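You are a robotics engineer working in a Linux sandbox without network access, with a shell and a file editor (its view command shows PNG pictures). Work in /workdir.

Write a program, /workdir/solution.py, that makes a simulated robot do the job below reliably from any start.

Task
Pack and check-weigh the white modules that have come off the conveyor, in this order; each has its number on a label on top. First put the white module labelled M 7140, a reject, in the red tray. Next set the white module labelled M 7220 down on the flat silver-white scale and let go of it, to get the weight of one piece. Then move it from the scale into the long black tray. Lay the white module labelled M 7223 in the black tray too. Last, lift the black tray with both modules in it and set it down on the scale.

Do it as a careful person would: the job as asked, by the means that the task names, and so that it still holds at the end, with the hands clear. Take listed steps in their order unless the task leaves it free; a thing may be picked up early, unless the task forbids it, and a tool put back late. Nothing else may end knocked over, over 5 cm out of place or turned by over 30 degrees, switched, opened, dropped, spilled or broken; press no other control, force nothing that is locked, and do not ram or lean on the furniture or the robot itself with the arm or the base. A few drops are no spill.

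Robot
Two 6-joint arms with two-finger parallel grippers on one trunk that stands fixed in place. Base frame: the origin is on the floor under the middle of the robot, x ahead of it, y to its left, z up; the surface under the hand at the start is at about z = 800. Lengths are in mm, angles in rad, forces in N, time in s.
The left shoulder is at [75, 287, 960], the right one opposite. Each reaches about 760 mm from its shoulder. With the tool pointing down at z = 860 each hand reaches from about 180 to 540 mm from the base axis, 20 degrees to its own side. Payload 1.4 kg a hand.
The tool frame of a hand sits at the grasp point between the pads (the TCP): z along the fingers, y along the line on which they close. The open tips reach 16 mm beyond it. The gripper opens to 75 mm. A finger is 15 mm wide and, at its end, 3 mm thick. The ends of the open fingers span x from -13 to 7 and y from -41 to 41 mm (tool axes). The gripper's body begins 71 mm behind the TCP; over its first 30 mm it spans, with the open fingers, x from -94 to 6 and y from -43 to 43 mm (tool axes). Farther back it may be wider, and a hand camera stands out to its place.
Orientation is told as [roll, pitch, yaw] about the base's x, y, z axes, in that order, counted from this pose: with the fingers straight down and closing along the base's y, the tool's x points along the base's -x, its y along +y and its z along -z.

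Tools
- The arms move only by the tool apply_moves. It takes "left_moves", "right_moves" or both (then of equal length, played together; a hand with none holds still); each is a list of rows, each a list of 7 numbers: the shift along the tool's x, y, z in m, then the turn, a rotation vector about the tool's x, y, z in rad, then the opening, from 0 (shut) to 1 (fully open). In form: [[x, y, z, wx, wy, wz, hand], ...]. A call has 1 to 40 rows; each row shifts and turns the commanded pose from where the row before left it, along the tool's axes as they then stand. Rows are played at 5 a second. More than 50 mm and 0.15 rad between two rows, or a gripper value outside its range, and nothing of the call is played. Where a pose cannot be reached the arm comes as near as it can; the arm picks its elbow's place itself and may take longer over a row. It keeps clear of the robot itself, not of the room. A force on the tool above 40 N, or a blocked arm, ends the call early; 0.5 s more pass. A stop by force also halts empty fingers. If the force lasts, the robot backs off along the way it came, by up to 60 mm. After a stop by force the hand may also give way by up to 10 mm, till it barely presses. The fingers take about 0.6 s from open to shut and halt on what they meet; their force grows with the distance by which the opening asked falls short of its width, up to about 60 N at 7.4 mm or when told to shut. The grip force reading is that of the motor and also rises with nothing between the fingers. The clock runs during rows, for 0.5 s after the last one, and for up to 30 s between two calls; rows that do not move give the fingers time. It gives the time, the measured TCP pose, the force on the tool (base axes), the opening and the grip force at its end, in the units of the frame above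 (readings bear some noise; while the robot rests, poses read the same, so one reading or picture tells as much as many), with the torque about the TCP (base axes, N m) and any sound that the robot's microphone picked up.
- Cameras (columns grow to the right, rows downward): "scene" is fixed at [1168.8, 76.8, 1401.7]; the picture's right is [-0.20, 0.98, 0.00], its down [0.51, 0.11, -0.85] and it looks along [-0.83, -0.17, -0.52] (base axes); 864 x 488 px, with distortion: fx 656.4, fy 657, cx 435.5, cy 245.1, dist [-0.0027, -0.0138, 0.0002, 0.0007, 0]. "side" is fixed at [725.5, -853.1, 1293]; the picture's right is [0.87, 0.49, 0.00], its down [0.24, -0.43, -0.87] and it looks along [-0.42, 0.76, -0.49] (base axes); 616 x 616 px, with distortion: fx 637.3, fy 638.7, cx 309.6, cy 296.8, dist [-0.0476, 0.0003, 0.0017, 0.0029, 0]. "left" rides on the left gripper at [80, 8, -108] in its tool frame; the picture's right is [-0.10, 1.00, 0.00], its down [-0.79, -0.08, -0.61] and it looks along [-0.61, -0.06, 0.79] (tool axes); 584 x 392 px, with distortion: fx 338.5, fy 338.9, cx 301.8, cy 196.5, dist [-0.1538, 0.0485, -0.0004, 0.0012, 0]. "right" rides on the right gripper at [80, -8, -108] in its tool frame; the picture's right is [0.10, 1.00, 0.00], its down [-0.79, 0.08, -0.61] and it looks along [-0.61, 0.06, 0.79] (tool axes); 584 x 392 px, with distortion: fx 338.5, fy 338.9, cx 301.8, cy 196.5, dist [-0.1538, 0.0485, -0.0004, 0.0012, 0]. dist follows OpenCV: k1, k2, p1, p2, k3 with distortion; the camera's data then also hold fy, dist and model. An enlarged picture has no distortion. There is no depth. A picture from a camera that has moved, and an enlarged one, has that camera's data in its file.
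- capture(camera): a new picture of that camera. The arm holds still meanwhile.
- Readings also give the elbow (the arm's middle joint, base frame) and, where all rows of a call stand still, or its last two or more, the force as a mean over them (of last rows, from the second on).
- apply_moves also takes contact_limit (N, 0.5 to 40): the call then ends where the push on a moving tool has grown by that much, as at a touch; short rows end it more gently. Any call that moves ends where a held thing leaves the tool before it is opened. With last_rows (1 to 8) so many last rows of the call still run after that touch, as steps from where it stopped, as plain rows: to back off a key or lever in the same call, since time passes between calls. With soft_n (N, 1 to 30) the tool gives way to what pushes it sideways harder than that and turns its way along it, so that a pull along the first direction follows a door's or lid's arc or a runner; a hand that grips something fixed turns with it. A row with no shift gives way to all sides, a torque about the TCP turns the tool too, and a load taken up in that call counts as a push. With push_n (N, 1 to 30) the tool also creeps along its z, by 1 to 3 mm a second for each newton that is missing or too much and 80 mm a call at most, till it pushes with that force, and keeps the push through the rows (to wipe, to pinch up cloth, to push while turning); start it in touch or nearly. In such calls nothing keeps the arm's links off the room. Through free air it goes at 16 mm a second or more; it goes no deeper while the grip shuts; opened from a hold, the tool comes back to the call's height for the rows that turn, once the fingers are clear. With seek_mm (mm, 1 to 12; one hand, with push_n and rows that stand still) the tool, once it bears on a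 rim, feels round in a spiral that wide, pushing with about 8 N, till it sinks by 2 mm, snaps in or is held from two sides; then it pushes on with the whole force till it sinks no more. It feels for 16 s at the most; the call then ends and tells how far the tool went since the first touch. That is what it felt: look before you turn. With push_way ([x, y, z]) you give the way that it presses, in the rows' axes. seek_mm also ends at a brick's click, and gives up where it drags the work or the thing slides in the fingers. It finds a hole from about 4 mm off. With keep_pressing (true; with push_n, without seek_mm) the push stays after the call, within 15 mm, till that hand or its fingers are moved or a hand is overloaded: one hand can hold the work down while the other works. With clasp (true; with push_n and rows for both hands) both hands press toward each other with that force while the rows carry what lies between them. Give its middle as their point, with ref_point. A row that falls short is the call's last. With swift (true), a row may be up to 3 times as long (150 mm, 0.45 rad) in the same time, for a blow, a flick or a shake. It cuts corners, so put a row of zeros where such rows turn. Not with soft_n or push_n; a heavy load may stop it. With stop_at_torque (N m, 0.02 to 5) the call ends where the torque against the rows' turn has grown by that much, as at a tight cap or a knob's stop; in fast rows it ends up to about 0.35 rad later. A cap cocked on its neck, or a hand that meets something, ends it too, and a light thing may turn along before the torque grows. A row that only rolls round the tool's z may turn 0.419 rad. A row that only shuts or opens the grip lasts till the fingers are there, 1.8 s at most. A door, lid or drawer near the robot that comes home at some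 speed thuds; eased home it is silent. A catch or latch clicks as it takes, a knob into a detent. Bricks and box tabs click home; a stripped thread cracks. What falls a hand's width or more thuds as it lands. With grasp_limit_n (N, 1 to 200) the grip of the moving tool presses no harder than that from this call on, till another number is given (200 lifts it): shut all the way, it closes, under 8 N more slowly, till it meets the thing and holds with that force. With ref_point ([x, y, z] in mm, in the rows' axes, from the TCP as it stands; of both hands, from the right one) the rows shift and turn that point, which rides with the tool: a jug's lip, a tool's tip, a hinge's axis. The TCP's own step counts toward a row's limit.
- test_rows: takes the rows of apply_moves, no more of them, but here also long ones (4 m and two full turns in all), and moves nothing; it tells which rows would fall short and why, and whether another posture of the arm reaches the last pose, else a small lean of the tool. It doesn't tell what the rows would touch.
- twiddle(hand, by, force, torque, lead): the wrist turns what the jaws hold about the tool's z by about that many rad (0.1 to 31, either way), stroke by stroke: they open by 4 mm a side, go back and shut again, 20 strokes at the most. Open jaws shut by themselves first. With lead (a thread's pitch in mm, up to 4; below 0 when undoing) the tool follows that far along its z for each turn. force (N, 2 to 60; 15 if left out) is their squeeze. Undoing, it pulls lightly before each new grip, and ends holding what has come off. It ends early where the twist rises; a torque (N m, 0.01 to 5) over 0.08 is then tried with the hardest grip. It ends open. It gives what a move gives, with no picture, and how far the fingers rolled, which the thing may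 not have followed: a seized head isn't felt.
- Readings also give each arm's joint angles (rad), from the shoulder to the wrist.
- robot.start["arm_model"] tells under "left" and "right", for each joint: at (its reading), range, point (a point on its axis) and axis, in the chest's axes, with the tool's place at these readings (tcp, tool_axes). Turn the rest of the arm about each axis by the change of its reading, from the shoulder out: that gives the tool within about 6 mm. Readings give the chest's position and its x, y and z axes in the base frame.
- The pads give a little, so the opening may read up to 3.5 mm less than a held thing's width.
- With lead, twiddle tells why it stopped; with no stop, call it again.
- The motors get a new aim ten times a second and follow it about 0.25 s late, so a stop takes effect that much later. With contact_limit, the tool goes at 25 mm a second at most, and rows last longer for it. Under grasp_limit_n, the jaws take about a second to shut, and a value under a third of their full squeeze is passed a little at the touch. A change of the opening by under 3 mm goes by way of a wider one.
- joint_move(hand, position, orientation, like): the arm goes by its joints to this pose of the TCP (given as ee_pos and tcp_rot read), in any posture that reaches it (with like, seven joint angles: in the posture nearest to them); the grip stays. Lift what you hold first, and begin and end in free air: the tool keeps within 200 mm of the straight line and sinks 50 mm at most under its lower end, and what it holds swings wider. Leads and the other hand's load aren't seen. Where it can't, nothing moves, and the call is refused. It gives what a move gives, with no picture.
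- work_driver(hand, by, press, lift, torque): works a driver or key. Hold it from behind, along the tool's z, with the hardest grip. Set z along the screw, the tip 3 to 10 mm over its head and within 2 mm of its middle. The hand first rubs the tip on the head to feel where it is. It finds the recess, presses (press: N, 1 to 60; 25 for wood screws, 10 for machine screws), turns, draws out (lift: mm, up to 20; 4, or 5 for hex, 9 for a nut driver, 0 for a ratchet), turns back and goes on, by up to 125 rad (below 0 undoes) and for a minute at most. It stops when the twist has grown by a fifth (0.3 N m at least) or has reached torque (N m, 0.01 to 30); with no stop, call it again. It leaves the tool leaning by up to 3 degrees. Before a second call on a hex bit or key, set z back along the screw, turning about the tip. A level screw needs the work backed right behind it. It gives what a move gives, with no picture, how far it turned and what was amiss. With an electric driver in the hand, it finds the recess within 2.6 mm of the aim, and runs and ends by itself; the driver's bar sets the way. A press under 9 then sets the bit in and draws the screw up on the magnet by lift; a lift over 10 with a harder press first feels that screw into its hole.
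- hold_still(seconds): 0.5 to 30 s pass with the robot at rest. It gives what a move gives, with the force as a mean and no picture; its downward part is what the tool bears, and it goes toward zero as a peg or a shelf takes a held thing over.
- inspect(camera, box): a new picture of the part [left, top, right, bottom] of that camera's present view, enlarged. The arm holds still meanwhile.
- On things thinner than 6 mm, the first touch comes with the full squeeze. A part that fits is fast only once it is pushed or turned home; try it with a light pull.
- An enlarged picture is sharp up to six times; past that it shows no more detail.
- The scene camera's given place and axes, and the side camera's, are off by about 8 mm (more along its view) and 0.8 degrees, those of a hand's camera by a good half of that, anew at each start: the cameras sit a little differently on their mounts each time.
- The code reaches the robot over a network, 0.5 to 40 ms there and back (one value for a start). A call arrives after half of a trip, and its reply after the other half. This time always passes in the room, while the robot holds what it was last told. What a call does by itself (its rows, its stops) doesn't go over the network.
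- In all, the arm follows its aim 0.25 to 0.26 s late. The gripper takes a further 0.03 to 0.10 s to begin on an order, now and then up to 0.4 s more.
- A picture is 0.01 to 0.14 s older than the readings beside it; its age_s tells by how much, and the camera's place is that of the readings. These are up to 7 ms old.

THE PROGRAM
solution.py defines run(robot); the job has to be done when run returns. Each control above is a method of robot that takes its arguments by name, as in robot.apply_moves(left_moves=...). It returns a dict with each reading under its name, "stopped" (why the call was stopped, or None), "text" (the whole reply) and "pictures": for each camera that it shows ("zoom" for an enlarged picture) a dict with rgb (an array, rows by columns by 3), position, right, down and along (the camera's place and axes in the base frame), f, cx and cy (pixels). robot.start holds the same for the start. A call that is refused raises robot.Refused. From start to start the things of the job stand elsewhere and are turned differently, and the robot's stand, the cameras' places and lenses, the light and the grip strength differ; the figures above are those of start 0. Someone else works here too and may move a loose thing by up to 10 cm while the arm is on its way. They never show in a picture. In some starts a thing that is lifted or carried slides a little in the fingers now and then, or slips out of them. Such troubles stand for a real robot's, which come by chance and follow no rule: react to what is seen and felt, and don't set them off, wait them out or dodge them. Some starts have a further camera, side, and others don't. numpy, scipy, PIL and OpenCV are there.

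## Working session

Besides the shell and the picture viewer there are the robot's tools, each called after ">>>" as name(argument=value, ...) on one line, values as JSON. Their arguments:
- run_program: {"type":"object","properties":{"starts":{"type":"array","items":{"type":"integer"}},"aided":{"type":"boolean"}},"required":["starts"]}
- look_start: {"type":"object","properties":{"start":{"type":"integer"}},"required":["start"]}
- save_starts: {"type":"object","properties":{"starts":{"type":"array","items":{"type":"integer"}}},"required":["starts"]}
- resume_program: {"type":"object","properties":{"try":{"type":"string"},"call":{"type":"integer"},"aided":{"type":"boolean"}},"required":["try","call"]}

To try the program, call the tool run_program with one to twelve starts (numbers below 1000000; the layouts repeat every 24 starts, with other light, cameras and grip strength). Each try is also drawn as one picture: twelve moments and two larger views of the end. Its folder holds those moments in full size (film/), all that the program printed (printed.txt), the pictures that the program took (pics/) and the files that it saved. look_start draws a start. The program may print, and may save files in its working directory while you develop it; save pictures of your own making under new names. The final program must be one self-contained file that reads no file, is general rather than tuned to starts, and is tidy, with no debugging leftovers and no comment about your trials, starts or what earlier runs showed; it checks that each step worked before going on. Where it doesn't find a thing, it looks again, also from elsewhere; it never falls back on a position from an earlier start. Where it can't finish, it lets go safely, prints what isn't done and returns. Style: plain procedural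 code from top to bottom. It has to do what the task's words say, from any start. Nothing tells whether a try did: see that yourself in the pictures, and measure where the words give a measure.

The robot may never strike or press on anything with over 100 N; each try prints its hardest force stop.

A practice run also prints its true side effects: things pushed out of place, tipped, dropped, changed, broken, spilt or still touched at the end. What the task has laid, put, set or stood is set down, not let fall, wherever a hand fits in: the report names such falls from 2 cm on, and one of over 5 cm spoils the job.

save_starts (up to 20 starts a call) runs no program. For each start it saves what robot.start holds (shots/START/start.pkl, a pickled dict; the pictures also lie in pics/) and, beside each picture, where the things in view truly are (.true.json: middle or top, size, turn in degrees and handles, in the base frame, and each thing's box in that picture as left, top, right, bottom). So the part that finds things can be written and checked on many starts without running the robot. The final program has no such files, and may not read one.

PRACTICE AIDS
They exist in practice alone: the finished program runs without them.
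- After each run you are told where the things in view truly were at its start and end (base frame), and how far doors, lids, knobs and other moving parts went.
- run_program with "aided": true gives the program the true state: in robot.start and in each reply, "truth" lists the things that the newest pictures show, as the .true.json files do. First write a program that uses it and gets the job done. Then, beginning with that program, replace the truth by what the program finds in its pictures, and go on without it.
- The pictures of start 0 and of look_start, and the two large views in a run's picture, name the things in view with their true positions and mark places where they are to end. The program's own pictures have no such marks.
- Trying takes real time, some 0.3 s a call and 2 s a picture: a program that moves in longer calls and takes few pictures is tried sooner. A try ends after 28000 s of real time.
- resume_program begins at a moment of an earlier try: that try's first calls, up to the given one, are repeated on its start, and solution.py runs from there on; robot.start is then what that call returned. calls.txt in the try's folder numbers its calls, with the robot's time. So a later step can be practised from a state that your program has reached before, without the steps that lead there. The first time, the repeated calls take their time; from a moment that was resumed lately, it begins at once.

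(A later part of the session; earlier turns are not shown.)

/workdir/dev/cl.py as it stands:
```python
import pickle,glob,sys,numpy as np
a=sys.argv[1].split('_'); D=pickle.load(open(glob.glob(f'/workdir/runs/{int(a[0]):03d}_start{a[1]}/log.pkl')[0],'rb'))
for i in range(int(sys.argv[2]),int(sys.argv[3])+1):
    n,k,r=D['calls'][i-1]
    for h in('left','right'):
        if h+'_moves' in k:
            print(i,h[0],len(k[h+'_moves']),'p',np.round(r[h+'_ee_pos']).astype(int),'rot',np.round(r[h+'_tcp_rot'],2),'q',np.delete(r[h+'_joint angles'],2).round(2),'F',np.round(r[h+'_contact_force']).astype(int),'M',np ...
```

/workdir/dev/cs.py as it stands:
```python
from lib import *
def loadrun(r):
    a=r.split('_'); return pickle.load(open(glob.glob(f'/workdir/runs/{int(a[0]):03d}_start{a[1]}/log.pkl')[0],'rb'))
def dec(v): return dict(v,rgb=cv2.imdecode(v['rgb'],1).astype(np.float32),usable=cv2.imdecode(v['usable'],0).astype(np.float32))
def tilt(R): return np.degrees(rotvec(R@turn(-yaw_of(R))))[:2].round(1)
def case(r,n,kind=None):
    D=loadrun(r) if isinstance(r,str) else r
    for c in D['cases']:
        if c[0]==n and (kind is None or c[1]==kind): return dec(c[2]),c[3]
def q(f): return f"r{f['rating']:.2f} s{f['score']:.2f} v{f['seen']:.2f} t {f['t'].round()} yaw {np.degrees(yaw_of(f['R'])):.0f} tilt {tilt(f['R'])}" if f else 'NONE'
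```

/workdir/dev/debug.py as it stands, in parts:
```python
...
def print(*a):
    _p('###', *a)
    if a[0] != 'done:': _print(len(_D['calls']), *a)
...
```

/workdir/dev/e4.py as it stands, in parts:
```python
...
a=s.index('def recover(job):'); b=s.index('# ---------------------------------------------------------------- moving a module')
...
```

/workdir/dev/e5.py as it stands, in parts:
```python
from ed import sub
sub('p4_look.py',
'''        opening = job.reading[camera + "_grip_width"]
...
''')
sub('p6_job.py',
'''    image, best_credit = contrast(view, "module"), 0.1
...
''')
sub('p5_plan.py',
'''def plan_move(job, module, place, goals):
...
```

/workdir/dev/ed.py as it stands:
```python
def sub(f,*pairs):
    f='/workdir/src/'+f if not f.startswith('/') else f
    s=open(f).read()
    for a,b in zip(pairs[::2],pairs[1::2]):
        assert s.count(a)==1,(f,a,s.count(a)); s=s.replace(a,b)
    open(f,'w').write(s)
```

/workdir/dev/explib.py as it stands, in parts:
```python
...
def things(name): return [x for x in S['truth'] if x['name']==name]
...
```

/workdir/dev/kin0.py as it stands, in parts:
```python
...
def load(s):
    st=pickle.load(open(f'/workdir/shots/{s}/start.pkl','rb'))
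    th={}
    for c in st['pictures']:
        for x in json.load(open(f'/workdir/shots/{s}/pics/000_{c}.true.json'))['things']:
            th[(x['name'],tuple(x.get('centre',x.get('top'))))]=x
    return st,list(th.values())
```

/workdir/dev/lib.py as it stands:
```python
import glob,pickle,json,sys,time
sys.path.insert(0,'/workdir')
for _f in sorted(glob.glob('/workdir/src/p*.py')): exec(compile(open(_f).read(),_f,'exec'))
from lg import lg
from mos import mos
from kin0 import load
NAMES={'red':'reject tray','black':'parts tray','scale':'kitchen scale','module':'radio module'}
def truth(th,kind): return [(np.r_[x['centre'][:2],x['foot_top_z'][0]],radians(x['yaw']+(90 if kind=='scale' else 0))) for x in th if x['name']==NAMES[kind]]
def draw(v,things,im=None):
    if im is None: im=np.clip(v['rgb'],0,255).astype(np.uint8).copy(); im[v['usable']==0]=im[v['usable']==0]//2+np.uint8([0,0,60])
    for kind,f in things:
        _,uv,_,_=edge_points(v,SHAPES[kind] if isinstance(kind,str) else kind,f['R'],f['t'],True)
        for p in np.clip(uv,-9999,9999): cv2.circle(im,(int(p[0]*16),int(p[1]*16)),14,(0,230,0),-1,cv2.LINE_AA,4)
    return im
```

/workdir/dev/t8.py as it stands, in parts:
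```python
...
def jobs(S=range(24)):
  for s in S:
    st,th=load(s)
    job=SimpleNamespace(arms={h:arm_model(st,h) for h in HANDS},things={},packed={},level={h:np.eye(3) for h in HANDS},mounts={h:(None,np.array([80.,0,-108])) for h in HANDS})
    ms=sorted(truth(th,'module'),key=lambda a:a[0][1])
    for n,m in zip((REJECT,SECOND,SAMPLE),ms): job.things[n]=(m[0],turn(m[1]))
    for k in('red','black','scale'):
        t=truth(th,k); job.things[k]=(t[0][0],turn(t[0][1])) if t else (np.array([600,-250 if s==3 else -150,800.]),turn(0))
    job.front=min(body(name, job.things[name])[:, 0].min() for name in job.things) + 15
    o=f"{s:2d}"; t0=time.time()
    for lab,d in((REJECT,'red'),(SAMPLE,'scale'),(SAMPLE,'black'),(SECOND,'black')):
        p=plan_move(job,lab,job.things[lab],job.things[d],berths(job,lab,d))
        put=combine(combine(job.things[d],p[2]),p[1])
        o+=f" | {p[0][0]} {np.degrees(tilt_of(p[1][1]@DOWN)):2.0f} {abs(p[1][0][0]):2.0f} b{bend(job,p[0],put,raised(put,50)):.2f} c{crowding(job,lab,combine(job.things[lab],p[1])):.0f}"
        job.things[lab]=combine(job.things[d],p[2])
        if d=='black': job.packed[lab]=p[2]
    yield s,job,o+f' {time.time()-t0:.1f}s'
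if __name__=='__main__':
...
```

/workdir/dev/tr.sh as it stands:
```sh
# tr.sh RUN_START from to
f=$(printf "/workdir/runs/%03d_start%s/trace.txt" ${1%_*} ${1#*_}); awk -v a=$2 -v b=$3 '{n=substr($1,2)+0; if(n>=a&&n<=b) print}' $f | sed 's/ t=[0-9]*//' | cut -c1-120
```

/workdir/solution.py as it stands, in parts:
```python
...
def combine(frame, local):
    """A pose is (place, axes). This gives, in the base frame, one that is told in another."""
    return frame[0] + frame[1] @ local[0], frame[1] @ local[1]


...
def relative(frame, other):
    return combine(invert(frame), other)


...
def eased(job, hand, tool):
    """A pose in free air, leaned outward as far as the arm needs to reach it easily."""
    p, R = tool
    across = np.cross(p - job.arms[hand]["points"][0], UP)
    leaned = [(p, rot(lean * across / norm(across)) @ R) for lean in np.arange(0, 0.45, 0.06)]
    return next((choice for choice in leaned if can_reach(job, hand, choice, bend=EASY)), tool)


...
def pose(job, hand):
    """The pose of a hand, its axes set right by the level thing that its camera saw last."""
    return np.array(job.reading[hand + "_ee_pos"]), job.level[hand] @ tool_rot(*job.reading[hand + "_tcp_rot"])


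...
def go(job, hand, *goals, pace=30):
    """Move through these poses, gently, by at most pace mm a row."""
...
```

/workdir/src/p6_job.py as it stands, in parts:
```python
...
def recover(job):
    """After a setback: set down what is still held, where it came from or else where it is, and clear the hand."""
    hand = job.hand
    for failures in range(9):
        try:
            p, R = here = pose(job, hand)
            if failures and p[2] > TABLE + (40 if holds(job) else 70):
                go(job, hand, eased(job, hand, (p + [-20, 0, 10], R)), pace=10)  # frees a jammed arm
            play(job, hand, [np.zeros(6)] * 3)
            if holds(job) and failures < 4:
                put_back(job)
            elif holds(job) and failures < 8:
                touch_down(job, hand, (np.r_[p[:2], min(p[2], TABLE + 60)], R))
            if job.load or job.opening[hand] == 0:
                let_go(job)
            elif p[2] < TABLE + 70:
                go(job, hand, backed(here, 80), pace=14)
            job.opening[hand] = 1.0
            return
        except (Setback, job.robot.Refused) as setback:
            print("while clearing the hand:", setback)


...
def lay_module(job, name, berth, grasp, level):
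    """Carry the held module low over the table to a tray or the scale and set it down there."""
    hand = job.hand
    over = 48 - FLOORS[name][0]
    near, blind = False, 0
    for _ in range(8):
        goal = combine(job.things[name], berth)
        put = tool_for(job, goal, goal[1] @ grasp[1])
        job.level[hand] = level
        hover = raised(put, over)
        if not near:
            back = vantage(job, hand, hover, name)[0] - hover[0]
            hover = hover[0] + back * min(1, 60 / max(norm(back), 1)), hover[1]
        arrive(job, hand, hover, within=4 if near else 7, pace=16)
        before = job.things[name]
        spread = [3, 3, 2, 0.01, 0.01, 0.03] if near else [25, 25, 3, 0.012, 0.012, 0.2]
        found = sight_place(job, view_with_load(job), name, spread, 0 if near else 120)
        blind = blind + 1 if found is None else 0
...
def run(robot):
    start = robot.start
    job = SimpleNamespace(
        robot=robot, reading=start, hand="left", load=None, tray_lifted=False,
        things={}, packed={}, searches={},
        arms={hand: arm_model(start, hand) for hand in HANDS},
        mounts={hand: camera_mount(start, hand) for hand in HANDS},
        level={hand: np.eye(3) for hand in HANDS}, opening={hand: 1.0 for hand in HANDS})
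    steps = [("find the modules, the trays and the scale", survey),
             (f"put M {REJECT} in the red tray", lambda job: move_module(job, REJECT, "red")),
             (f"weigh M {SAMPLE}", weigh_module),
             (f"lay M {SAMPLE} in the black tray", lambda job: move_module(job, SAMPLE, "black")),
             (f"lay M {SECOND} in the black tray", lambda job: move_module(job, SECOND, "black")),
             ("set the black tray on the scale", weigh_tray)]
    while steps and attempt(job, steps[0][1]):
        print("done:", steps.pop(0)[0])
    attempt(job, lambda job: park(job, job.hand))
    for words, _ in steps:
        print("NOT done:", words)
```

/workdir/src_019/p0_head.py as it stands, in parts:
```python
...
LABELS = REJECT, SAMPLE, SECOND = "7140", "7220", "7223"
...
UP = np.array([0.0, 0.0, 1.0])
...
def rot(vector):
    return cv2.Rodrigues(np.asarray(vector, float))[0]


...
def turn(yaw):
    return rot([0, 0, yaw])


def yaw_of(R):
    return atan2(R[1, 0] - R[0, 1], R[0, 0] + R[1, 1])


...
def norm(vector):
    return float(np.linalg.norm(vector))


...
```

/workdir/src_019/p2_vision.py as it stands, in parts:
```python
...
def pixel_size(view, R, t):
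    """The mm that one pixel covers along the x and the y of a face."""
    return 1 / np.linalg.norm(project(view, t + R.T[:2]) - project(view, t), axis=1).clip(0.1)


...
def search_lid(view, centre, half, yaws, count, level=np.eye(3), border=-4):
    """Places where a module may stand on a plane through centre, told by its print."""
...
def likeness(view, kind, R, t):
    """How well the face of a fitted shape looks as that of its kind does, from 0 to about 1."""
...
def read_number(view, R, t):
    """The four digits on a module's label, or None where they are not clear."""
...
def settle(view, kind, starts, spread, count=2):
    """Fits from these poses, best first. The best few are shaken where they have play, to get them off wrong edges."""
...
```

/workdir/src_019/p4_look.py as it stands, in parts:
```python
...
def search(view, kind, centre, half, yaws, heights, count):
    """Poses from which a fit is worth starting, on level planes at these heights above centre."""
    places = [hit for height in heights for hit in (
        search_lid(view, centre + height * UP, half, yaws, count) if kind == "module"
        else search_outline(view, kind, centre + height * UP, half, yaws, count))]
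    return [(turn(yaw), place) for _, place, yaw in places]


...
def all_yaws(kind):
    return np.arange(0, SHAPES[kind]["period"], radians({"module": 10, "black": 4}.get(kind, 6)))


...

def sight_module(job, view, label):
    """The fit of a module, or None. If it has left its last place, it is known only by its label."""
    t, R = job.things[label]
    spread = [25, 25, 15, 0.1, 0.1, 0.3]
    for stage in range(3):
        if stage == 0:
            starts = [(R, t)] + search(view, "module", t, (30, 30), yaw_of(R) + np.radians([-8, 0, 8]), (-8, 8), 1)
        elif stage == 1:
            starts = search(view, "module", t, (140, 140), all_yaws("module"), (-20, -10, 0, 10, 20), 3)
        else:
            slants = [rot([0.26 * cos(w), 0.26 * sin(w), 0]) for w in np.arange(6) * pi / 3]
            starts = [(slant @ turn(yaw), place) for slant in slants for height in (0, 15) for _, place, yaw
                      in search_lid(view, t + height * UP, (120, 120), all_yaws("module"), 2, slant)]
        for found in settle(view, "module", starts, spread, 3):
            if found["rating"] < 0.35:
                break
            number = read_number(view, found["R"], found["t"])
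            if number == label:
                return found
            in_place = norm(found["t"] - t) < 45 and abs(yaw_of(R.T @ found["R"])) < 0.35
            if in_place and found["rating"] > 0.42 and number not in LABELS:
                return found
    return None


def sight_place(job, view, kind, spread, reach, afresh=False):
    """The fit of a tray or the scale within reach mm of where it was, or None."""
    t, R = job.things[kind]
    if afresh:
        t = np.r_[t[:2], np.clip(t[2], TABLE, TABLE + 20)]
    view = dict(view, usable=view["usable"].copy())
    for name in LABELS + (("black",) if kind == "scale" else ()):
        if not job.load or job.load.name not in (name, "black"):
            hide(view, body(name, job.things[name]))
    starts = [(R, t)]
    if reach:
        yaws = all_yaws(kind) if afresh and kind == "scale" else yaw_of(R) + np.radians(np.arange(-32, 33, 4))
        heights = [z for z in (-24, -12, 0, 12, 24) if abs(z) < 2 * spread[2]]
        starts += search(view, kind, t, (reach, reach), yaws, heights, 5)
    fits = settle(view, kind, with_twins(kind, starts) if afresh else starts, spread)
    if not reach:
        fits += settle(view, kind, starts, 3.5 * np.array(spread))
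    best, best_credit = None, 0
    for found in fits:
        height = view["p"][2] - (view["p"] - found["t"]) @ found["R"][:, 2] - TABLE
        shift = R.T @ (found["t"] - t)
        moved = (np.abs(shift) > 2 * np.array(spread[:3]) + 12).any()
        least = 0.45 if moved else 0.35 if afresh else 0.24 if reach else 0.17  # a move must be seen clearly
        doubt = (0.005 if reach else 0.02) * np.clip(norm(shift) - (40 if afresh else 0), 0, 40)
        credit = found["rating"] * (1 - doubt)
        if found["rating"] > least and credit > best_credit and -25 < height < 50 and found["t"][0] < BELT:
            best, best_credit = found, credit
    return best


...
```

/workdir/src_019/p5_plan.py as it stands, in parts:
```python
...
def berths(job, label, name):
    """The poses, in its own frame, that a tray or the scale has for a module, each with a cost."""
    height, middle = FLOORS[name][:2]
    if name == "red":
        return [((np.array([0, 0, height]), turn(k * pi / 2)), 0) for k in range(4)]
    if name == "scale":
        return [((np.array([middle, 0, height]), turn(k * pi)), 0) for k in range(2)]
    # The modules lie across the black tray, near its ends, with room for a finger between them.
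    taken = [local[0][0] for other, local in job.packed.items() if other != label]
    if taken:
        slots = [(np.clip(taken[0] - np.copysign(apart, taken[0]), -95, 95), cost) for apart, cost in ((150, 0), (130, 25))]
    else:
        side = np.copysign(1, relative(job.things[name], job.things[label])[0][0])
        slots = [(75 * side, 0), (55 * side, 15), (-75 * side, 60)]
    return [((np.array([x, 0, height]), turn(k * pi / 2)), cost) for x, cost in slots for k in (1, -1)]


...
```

View /workdir/runs/019_start63/film.png

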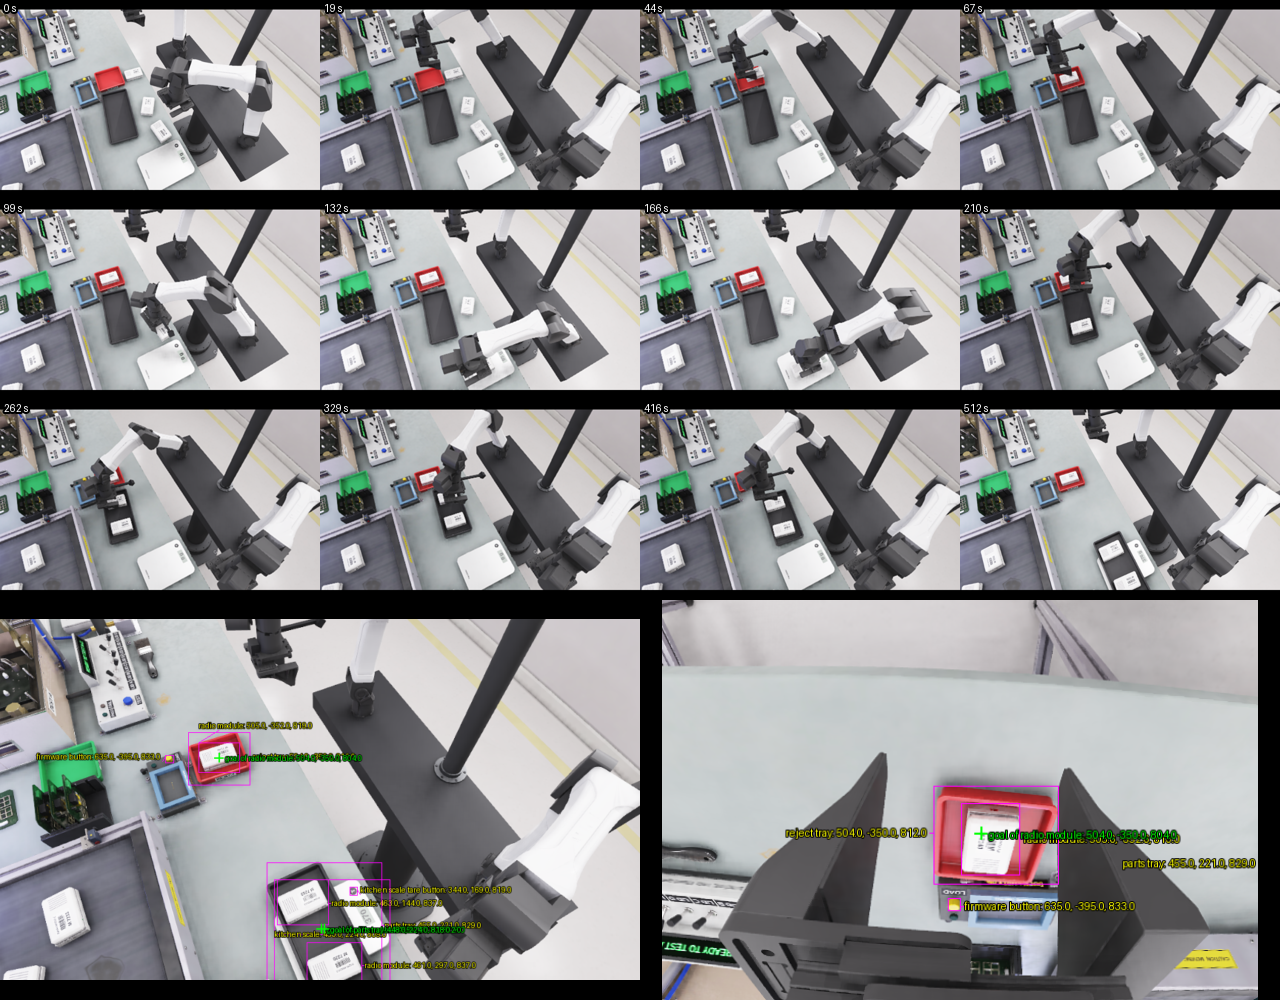

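```bash
cd /workdir/dev && python3 - <<'EOF'
from cs import *
ims=[]
for r,n in (('19_52',20),('19_52',165),('19_52',177),('19_75',23),('18_26',150),('16_26',161)):
    v,(l,(t,R),res)=case(r,n,'module'); sp=[25,25,15,.1,.1,.3]
    starts = search(v, "module", t, (140, 140), all_yaws("module"), (-20, -10, 0, 10, 20), 3)
    F=settle(v,'module',starts,sp,3)[:3]
    print(r,n,t.round(),round(np.degrees(yaw_of(R))))
    for f in F: print('   ',q(f),read_number(v,f['R'],f['t']),round(likeness(v,'module',f['R'],f['t']),2),pixel_size(v,f['R'],f['t']+30*UP).round(2))
    ims.append(draw(v,[('module',F[0])]))
mos(ims,'/workdir/pics/a.png',3,560)
EOF
```

```text
19_52 20 [ 412. -160.  800.] -113
    r0.65 s0.76 v0.84 t [512. -87. 793.] yaw -116 tilt [0.3 1.4] None 0.9 [2.74 0.88]
    r0.64 s0.71 v0.85 t [520. -75. 788.] yaw -114 tilt [1.9 1.3] None 0.95 [2.53 0.93]
    r0.44 s0.52 v0.84 t [ 502. -105.  797.] yaw -117 tilt [ 2.4 -0.5] None 0.9 [2.23 0.82]
19_52 165 [455.  82. 800.] 1
    r0.15 s0.25 v0.95 t [469.  26. 820.] yaw -86 tilt [-0.6  1.6] None 0.6 [0.66 1.39]
    r0.12 s0.24 v0.89 t [497.  25. 810.] yaw -86 tilt [0.5 0.2] None 0.51 [0.75 1.59]
    r0.12 s0.21 v0.14 t [362. -48. 790.] yaw -84 tilt [ 1.6 -0.2] None 1.0 [0.43 0.25]
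19_52 177 [455.  82. 800.] 1
    r0.24 s0.31 v0.99 t [493. -31. 809.] yaw -91 tilt [-2.1  1.4] None 0.78 [0.72 1.31]
    r0.16 s0.21 v0.99 t [440.  63. 825.] yaw 110 tilt [ 1.6 -1.4] None 0.76 [0.59 0.96]
    r0.14 s0.26 v0.93 t [490.  26. 813.] yaw -84 tilt [0.6 0.4] None 0.56 [0.73 1.52]
19_75 23 [ 443. -248.  796.] -103
    r0.78 s0.80 v0.93 t [ 471. -201.  796.] yaw -102 tilt [-0.4 -0.4] None 1.0 [1.42 0.62]
    r0.78 s0.80 v0.93 t [ 470. -201.  796.] yaw -102 tilt [-0.6 -0.3] None 1.0 [1.42 0.62]
    r0.63 s0.64 v0.93 t [ 471. -199.  797.] yaw -101 tilt [-3.5  0.5] None 1.0 [1.64 0.62]
18_26 150 [448. -27. 796.] -100
    r0.78 s0.78 v1.00 t [448.  37. 797.] yaw -100 tilt [-0.4  0.2] None 1.0 [2.06 0.71]
    r0.59 s0.60 v1.00 t [449.  46. 796.] yaw -99 tilt [-2.8  0.8] None 0.98 [2.53 0.73]
    r0.47 s0.52 v1.00 t [448.  79. 784.] yaw -101 tilt [ 0.7 -0.5] None 0.9 [2.3  0.83]
16_26 161 [565.  46. 834.] -180
    r0.13 s0.22 v0.85 t [700. -21. 842.] yaw 96 tilt [ 0.5 -4.1] None 0.6 [0.85 1.32]
    r0.13 s0.20 v0.24 t [531. -38. 848.] yaw 160 tilt [-1.  -1.1] None 0.94 [0.38 0.35]
    r0.12 s0.21 v0.24 t [528. -35. 852.] yaw 159 tilt [-1.1  0.2] None 0.93 [0.37 0.33]
```

View /workdir/pics/a.png

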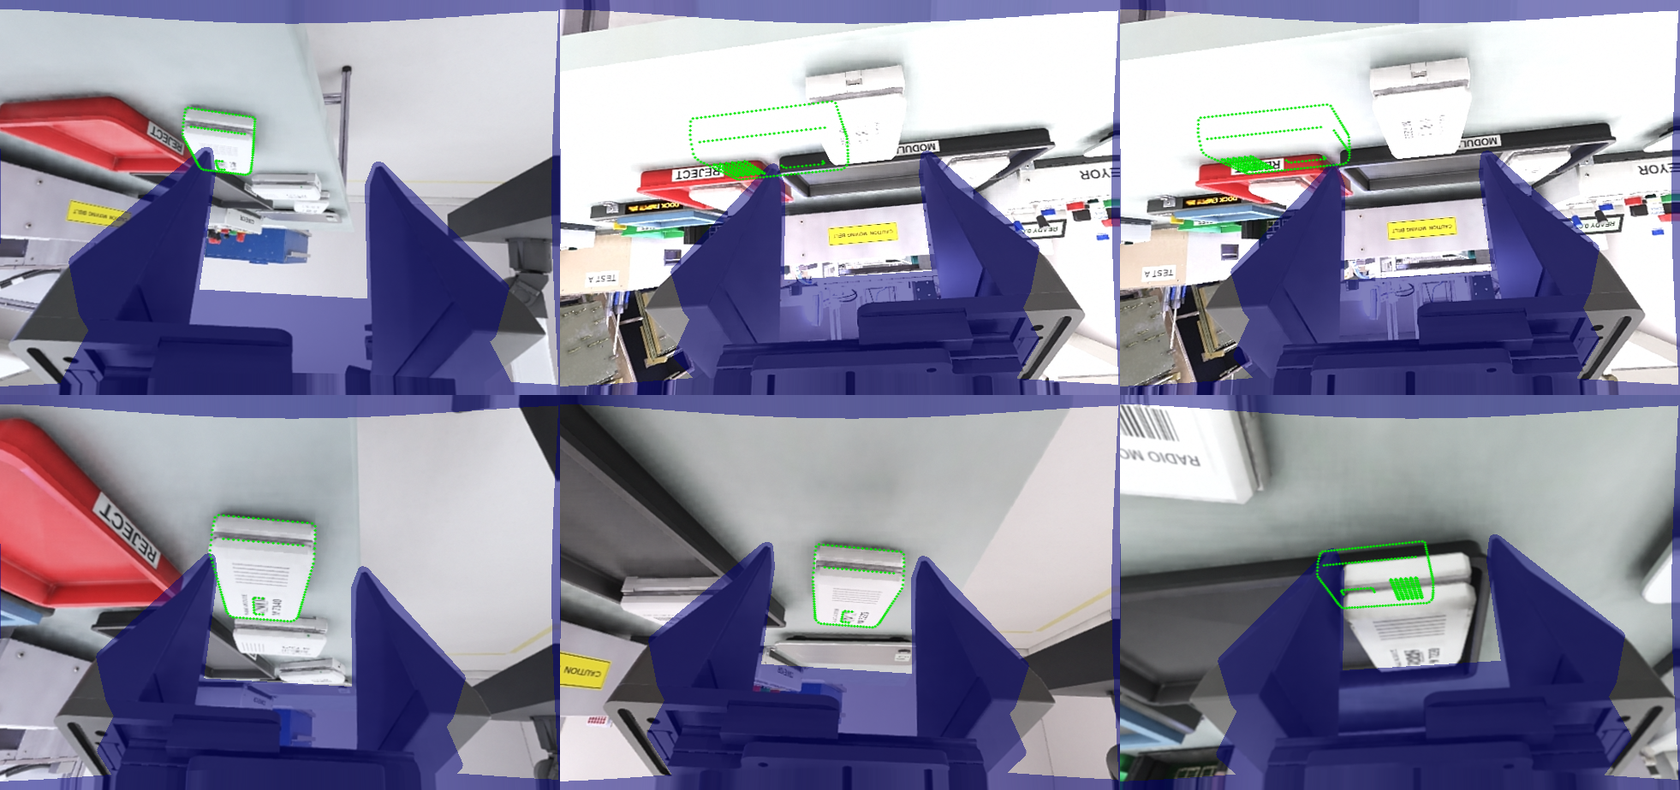

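```bash
cd /workdir/dev && python3 - <<'EOF'
from ed import sub
sub('p4_look.py',
'''    for stage in range(3):
''','''    for stage in range(4):
''',
'''        elif stage == 1:
            starts = search(view, "module", t, (140''','''        elif stage == 1:  # by its edges alone, for where the print does not show
            starts = [(R @ rot([0, pitch, 0]), t + R @ [x, y, 50 * abs(pitch)])
                      for x, y, pitch in product(range(-32, 33, 16), range(-30, 31, 10), (0, -0.2, 0.2))]
        elif stage == 2:
            starts = search(view, "module", t, (140''')
EOF
cat > m1.py <<'EOF'
from cs import *
for d in sorted(glob.glob('/workdir/runs/01[2-9]_*/log.pkl')):
    D=pickle.load(open(d,'rb')); o=d.split('/')[-2][1:].replace('start','')
    for n,fn,v,args in D.get('cases',[]):
        if fn=='module' and args[2] is None:
            l,was,res=args; t0=time.time(); f=sight_module(SimpleNamespace(things={l:was}),dec(v),l); print(o,n,l,was[0].round(),q(f),f'{time.time()-t0:.1f}s',flush=True)
EOF
python3 m1.py
```

```text
12_16 155 7223 [426. -98. 798.] NONE 4.0s
12_4 142 7223 [476.  89. 799.] NONE 3.7s
13_12 58 7220 [402. 112. 799.] NONE 3.5s
13_15 142 7223 [380. -83. 800.] NONE 3.6s
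13_17 18 7140 [ 335. -195.  800.] NONE 3.8s
16_26 161 7220 [565.  46. 834.] NONE 3.9s
16_29 120 7220 [557. 177. 818.] NONE 3.8s
16_34 266 7223 [389. 109. 789.] NONE 3.6s
18_26 150 7223 [448. -27. 796.] r0.46 s0.53 v0.89 t [442.   6. 804.] yaw -102 tilt [-14.6   2.1] 1.5s
19_52 20 7140 [ 412. -160.  800.] NONE 3.2s
19_52 165 7223 [455.  82. 800.] r0.54 s0.60 v1.00 t [478.  88. 805.] yaw 2 tilt [-1.2  1.5] 1.4s
19_52 177 7223 [455.  82. 800.] r0.60 s0.67 v1.00 t [478.  88. 805.] yaw 2 tilt [-0.9  1.5] 1.3s
19_75 23 7140 [ 443. -248.  796.] r0.54 s0.62 v0.89 t [ 468. -227.  812.] yaw -100 tilt [-8.2  2.4] 1.7s
```

```bash
cd /workdir/dev && python3 - <<'EOF'
s=open('/workdir/src/p4_look.py').read()
a=s.index('def sight_module('); b=s.index('def sight_place(')
s=s[:a]+'''def module_starts(view, t, R):
    """Lists of poses to fit from, each more thorough than the last."""
    yield [(R, t)] + search(view, "module", t, (30, 30), yaw_of(R) + np.radians([-8, 0, 8]), (-8, 8), 1)
    grid = [(R @ rot([0, pitch, 0]), t + R @ [x, y, 50 * abs(pitch)])  # for where the print does not show
            for x, y, pitch in product(range(-32, 33, 16), range(-30, 31, 10), (0, -0.2, 0.2))]
    yield grid + search(view, "module", t, (140, 140), all_yaws("module"), (-20, -10, 0, 10, 20), 3)
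    slants = [rot([0.26 * cos(w), 0.26 * sin(w), 0]) for w in np.arange(6) * pi / 3]
    yield [(slant @ turn(yaw), place) for slant in slants for height in (0, 15)
           for _, place, yaw in search_lid(view, t + height * UP, (120, 120), all_yaws("module"), 2, slant)]


def sight_module(job, view, label):
    """The fit of a module, or None. If it has left its last place, it is known only by its label."""
    t, R = job.things[label]
    passed = []
    for starts in module_starts(view, t, R):
        for found in settle(view, "module", starts, [25, 25, 15, 0.1, 0.1, 0.3], 3):
            if found["rating"] < 0.35:
                break
            if any(norm(found["t"] - other["t"]) < 55 and found["rating"] < 0.8 * other["rating"] for other in passed):
                continue
            number = read_number(view, found["R"], found["t"])
            in_place = norm(found["t"] - t) < 45 and abs(yaw_of(R.T @ found["R"])) < 0.35
            if number == label or (in_place and found["rating"] > 0.42 and number not in LABELS):
                return found
            passed.append(found)
    return None


'''+s[b:]
open('/workdir/src/p4_look.py','w').write(s)
EOF
python3 m1.py; sh tr.sh 19_59 60 100 | grep -v place; sh tr.sh 19_52 1 13;  sh tr.sh 19_57 190 212
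```

```text
12_16 155 7223 [426. -98. 798.] NONE 3.9s
12_4 142 7223 [476.  89. 799.] NONE 3.6s
13_12 58 7220 [402. 112. 799.] NONE 3.8s
13_15 142 7223 [380. -83. 800.] NONE 4.1s
13_17 18 7140 [ 335. -195.  800.] NONE 4.0s
16_26 161 7220 [565.  46. 834.] NONE 3.6s
16_29 120 7220 [557. 177. 818.] NONE 3.7s
16_34 266 7223 [389. 109. 789.] NONE 3.4s
18_26 150 7223 [448. -27. 796.] NONE 3.8s
19_52 20 7140 [ 412. -160.  800.] NONE 3.3s
19_52 165 7223 [455.  82. 800.] r0.54 s0.60 v1.00 t [478.  88. 805.] yaw 2 tilt [-1.2  1.5] 2.4s
19_52 177 7223 [455.  82. 800.] r0.60 s0.67 v1.00 t [478.  88. 805.] yaw 2 tilt [-0.9  1.5] 2.3s
19_75 23 7140 [ 443. -248.  796.] NONE 4.0s
[60] module 7220 r0.86 s0.86 v1.00 tilt [-0.2, -0.3]
[60]    -> 7220 [396, 142, 800] -171 
[63] hold 7220 61.7 tool in thing [0.4, 0.0, 21.3]
[67] seat [1.1, -0.4, 22.3] lean 0.3 w 61.7 z 870.4
[68] ### setback: stopped in row 14 (left hand): the held thing left the tool; the commanded pose is now the measured on
[69]    -> 7220 [408, 267, 818] -178 
[74]    -> scale [451, 331, 798] -1 
[74] PICK 7220 left lean 0 [0, 0, 22]
[77] module 7220 r0.76 s0.76 v0.99 tilt [18.0, 0.4]
[77]    -> 7220 [407, 213, 807] -178 
[77] ### setback: module M 7220 needs another grasp
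[81]    -> scale [451, 331, 797] -1 
[81] PICK 7220 left lean 0 [0, 0, 22]
[84] module 7220 r0.83 s0.85 v0.95 tilt [16.6, 1.7]
[84]    -> 7220 [402, 210, 807] -178 
[87] module 7220 r0.83 s0.83 v1.00 tilt [16.4, 1.6]
[87]    -> 7220 [404, 212, 806] -178 
[89] hold 7220 61.2 tool in thing [-0.9, 0.0, 20.6]
[93] seat [0.2, -0.1, 20.8] lean 0.5 w 61.2 z 875.0
[96] seat [-0.4, -0.2, 23.7] lean 2.6 w 61.2 z 868.8
[96]    -> scale [449, 331, 798] -1 
[100] seat [-0.4, -0.3, 23.7] lean 2.6 w 61.2 z 870.5
[100]    -> scale [449, 330, 796] -1 
[4]    -> black [610, 137, 800] 90 
[7]    -> 7220 [436, 203, 800] -104 
[8]    -> 7223 [455, 82, 800] 1 
[9]    -> 7140 [412, -160, 800] -113 
[10]    -> red [611, -118, 800] 180 
[11]    -> scale [501, 436, 800] 1 
[11] spot scene ['7140', '7220', '7223', 'black', 'red', 'scale']
[11] ### done: find the modules, the trays and the scale
[190] place black r0.65 s0.79 v0.41 tilt [0.5, 0.5] shift [-1, -1, -1]
[190]    -> black [550, -24, 807] 98 
[199] touch -8.3 xy [0, -1] F [-3.7, 2.8, 2.0]
[200] hold black 3.5 tool in thing [-2.8, 64.4, 15.4]
[204] seat [-2.8, 64.4, 15.4] lean 16.3 w 3.5 z 870.3
[209] seat [-2.8, 64.4, 15.4] lean 16.3 w 3.5 z 870.2
[209] place scale r0.56 s0.74 v0.40 tilt [-0.0, -0.4] shift [-3, -2, 1]
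[209]    -> scale [479, 273, 797] 5 
```

```bash
cd /workdir/dev && sh tr.sh 19_57 10 50 | cut -c1-100; python3 cl.py 19_57 18 46
```

```text
[12] place red r0.60 s0.65 v0.78 tilt [0.5, -3.0] shift [-7, -1, 13]
[12]    -> red [556, -311, 808] -95 
[12] PICK 7140 right lean 15 [0, 0, 22]
[15] module 7140 r0.78 s0.82 v0.84 tilt [1.2, 1.0]
[15]    -> 7140 [423, -288, 800] 112 
[18] module 7140 r0.81 s0.81 v1.00 tilt [-0.9, -0.6]
[18]    -> 7140 [422, -288, 798] 112 
[20] hold 7140 61.2 tool in thing [0.6, 0.0, 21.6]
[24] seat [2.2, 0.9, 21.4] lean 14.3 w 61.2 z 868.0
[28] seat [2.3, 0.6, 21.3] lean 14.5 w 61.2 z 879.2
[28] place red r0.53 s0.73 v0.34 tilt [0.0, -0.0] shift [2, -5, -1]
[28]    -> red [558, -316, 807] -95 
[31] seat [2.3, 0.6, 21.2] lean 14.6 w 61.2 z 876.1
[31] place red r0.64 s0.86 v0.38 tilt [0.0, 0.5] shift [0, -3, 1]
[31]    -> red [558, -319, 807] -95 
[40] touch -8.9 xy [3, -1] F [-0.3, -0.1, 2.5]
[40]    -> 7140 [561, -320, 803] 175 
[44] module 7140 r0.81 s0.81 v1.00 tilt [-0.3, -0.0]
[44]    -> 7140 [559, -324, 804] 175 
[44] place red r0.59 s0.68 v0.62 tilt [0.2, -0.3] shift [0, -5, 1]
[44]    -> red [558, -324, 809] -95 
[44] ### done: put M 7140 in the red tray
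[48] place scale r0.69 s0.75 v0.75 tilt [-1.3, -0.9] shift [0, -8, -2]
[48]    -> scale [484, 274, 796] 4 
[48] PICK 7220 left lean 5 [0, 0, 22]
19 r 8 p [ 424 -287  820] rot [ 0.05 -0.26 -1.19] q [0.03 0.44 1.94 0.62 1.8  1.2 ] F [4 1 3] M [ 0.   0.2 -0. ] w 75 
20 r 4 p [ 423 -287  820] rot [ 0.05 -0.26 -1.19] q [0.03 0.44 1.94 0.63 1.8  1.2 ] F [1 0 3] M [-0.   0.1 -0. ] w 61 
21 r 7 p [ 418 -288  854] rot [ 0.02 -0.25 -1.18] q [0.03 0.38 1.86 0.79 1.8  1.2 ] F [ 0  0 -4] M [ 0.  -0.1 -0. ] w 61 
22 r 2 p [ 423 -288  868] rot [ 0.04 -0.26 -1.19] q [0.03 0.36 1.83 0.82 1.8  1.2 ] F [ 4  1 -2] M [-0.   0.  -0.1] w 61 
25 r 36 p [ 503 -307  888] rot [ 0.01 -0.32 -0.08] q [-0.02  0.57  1.45  0.8   1.58  0.06] F [-5  1 -2] M [ 0. -0. -0.] w 61 
26 r 1 p [ 503 -307  879] rot [ 0.01 -0.31 -0.08] q [-0.02  0.59  1.46  0.79  1.58  0.06] F [-6  1  0] M [-0.  0. -0.] w 61 
29 r 6 p [ 556 -316  876] rot [ 0.02 -0.31 -0.08] q [-0.04  0.83  1.06  0.94  1.57  0.04] F [-8  1 -2] M [-0.  -0.1 -0. ] w 61 
32 r 2 p [ 556 -318  870] rot [ 0.02 -0.3  -0.08] q [-0.04  0.84  1.07  0.94  1.57  0.04] F [-12   1  -2] M [-0.1 -0.1 -0.1] w 61 
33 r 7 p [ 556 -320  838] rot [ 0.02 -0.3  -0.08] q [-0.04  0.87  1.15  0.83  1.57  0.04] F [1 0 0] M [ 0.  0. -0.] w 61 
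34 r 2 p [ 557 -320  837] rot [ 0.02 -0.3  -0.08] q [-0.04  0.87  1.15  0.82  1.57  0.04] F [-1  0  1] M [-0.   0.  -0.1] w 61 
35 r 2 p [ 557 -320  832] rot [ 0.02 -0.3  -0.08] q [-0.04  0.87  1.16  0.81  1.57  0.04] F [0 1 0] M [ 0.  0. -0.] w 61 
36 r 2 p [ 558 -321  827] rot [ 0.02 -0.3  -0.08] q [-0.05  0.88  1.16  0.8   1.57  0.04] F [1 0 1] M [-0.   0.  -0.1] w 61 
37 r 2 p [ 558 -321  825] rot [ 0.02 -0.3  -0.08] q [-0.05  0.88  1.16  0.79  1.57  0.04] F [4 0 2] M [-0. -0. -0.] w 61 
38 r 2 p [ 559 -321  824] rot [ 0.02 -0.3  -0.08] q [-0.05  0.89  1.17  0.78  1.57  0.04] F [0 1 5] M [-0.2  0.1 -0. ] w 61 
39 r 2 p [ 559 -321  824] rot [ 0.02 -0.31 -0.08] q [-0.05  0.88  1.17  0.78  1.57  0.04] F [6 0 5] M [-0.1  0.4 -0. ] w 61 
40 r 2 p [ 559 -321  824] rot [ 0.02 -0.31 -0.08] q [-0.04  0.88  1.17  0.78  1.57  0.04] F [0 0 2] M [-0.1  0.2 -0. ] w 61 
41 r 4 p [ 559 -320  825] rot [ 0.02 -0.31 -0.08] q [-0.05  0.88  1.17  0.78  1.56  0.04] F [0 0 2] M [-0.   0.1 -0. ] w 75 
42 r 11 p [ 534 -319  895] rot [ 0.02 -0.28 -0.08] q [-0.05  0.74  1.13  0.99  1.56  0.04] F [-1  0 -2] M [-0.1  0.  -0. ] w 75 
45 r 19 p [ 260 -380 1024] rot [ 0.01 -0.08 -0.01] q [-0.34 -0.11  1.74  1.44  1.54 -0.33] F [2 0 1] M [-0. -0. -0.] w 75 
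46 l 12 p [376 280 935] rot [-0.   -0.09 -0.01] q [0.06 0.27 1.69 1.1  1.57 0.05] F [-4  1 -2] M [ 0.   0.1 -0. ] w 75 
```

```bash
cd /workdir/dev && python3 - <<'EOF'
from ed import sub
sub('p6_job.py',
'''    near, blind = False, 0
    for _ in range(8):
''','''    near, blind = False, 0
    if name == "scale" and relative(job.things[name], pose(job, hand))[0][1] < -140:
        beside = combine(job.things[name], (berth[0] + [0, -130, over], berth[1]))  # keeps the load off the button
        go(job, hand, eased(job, hand, combine(beside, grasp)), pace=16)
    for _ in range(8):
''',
'''        except (Setback, job.robot.Refused) as setback:
            print("setback:", setback)''','''        except (Setback, job.robot.Refused, ValueError, cv2.error) as setback:
            print("setback:", setback)''',
'''        things={}, packed={}, searches={},
''','''        things={}, packed={}, searches={}, row=None, front=None,
''')
sub('p5_plan.py',
'''        slots = [(np.clip(taken[0] - np.copysign(apart, taken[0]), -95, 95), cost) for apart, cost in ((150, 0), (130, 25))]
''','''        slots = [(np.clip(taken[0] - np.copysign(apart, taken[0]), -95, 95), cost)
                 for apart, cost in ((150, 0), (130, 25))]
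''')
EOF
cd /workdir && sh mk.sh final && awk 'length>120{print FILENAME": "FNR": "length}' src/*.py; python3 -m pyflakes solution.py 2>&1 | head; python3 - <<'EOF'
import re,ast
s=open('/workdir/solution.py').read(); t=ast.parse(s)
names=[n.name for n in t.body if isinstance(n,ast.FunctionDef)]+[x.id for n in t.body if isinstance(n,ast.Assign) for g in n.targets for x in ast.walk(g) if isinstance(x,ast.Name)]
print([n for n in names if len(re.findall(r'\b'+n+r'\b',s))<2], len(s.splitlines()))
EOF
sh mk.sh; rm -rf src_020; cp -r src src_020
```

```text
python3.13: No module named pyflakes
['run'] 1446
```

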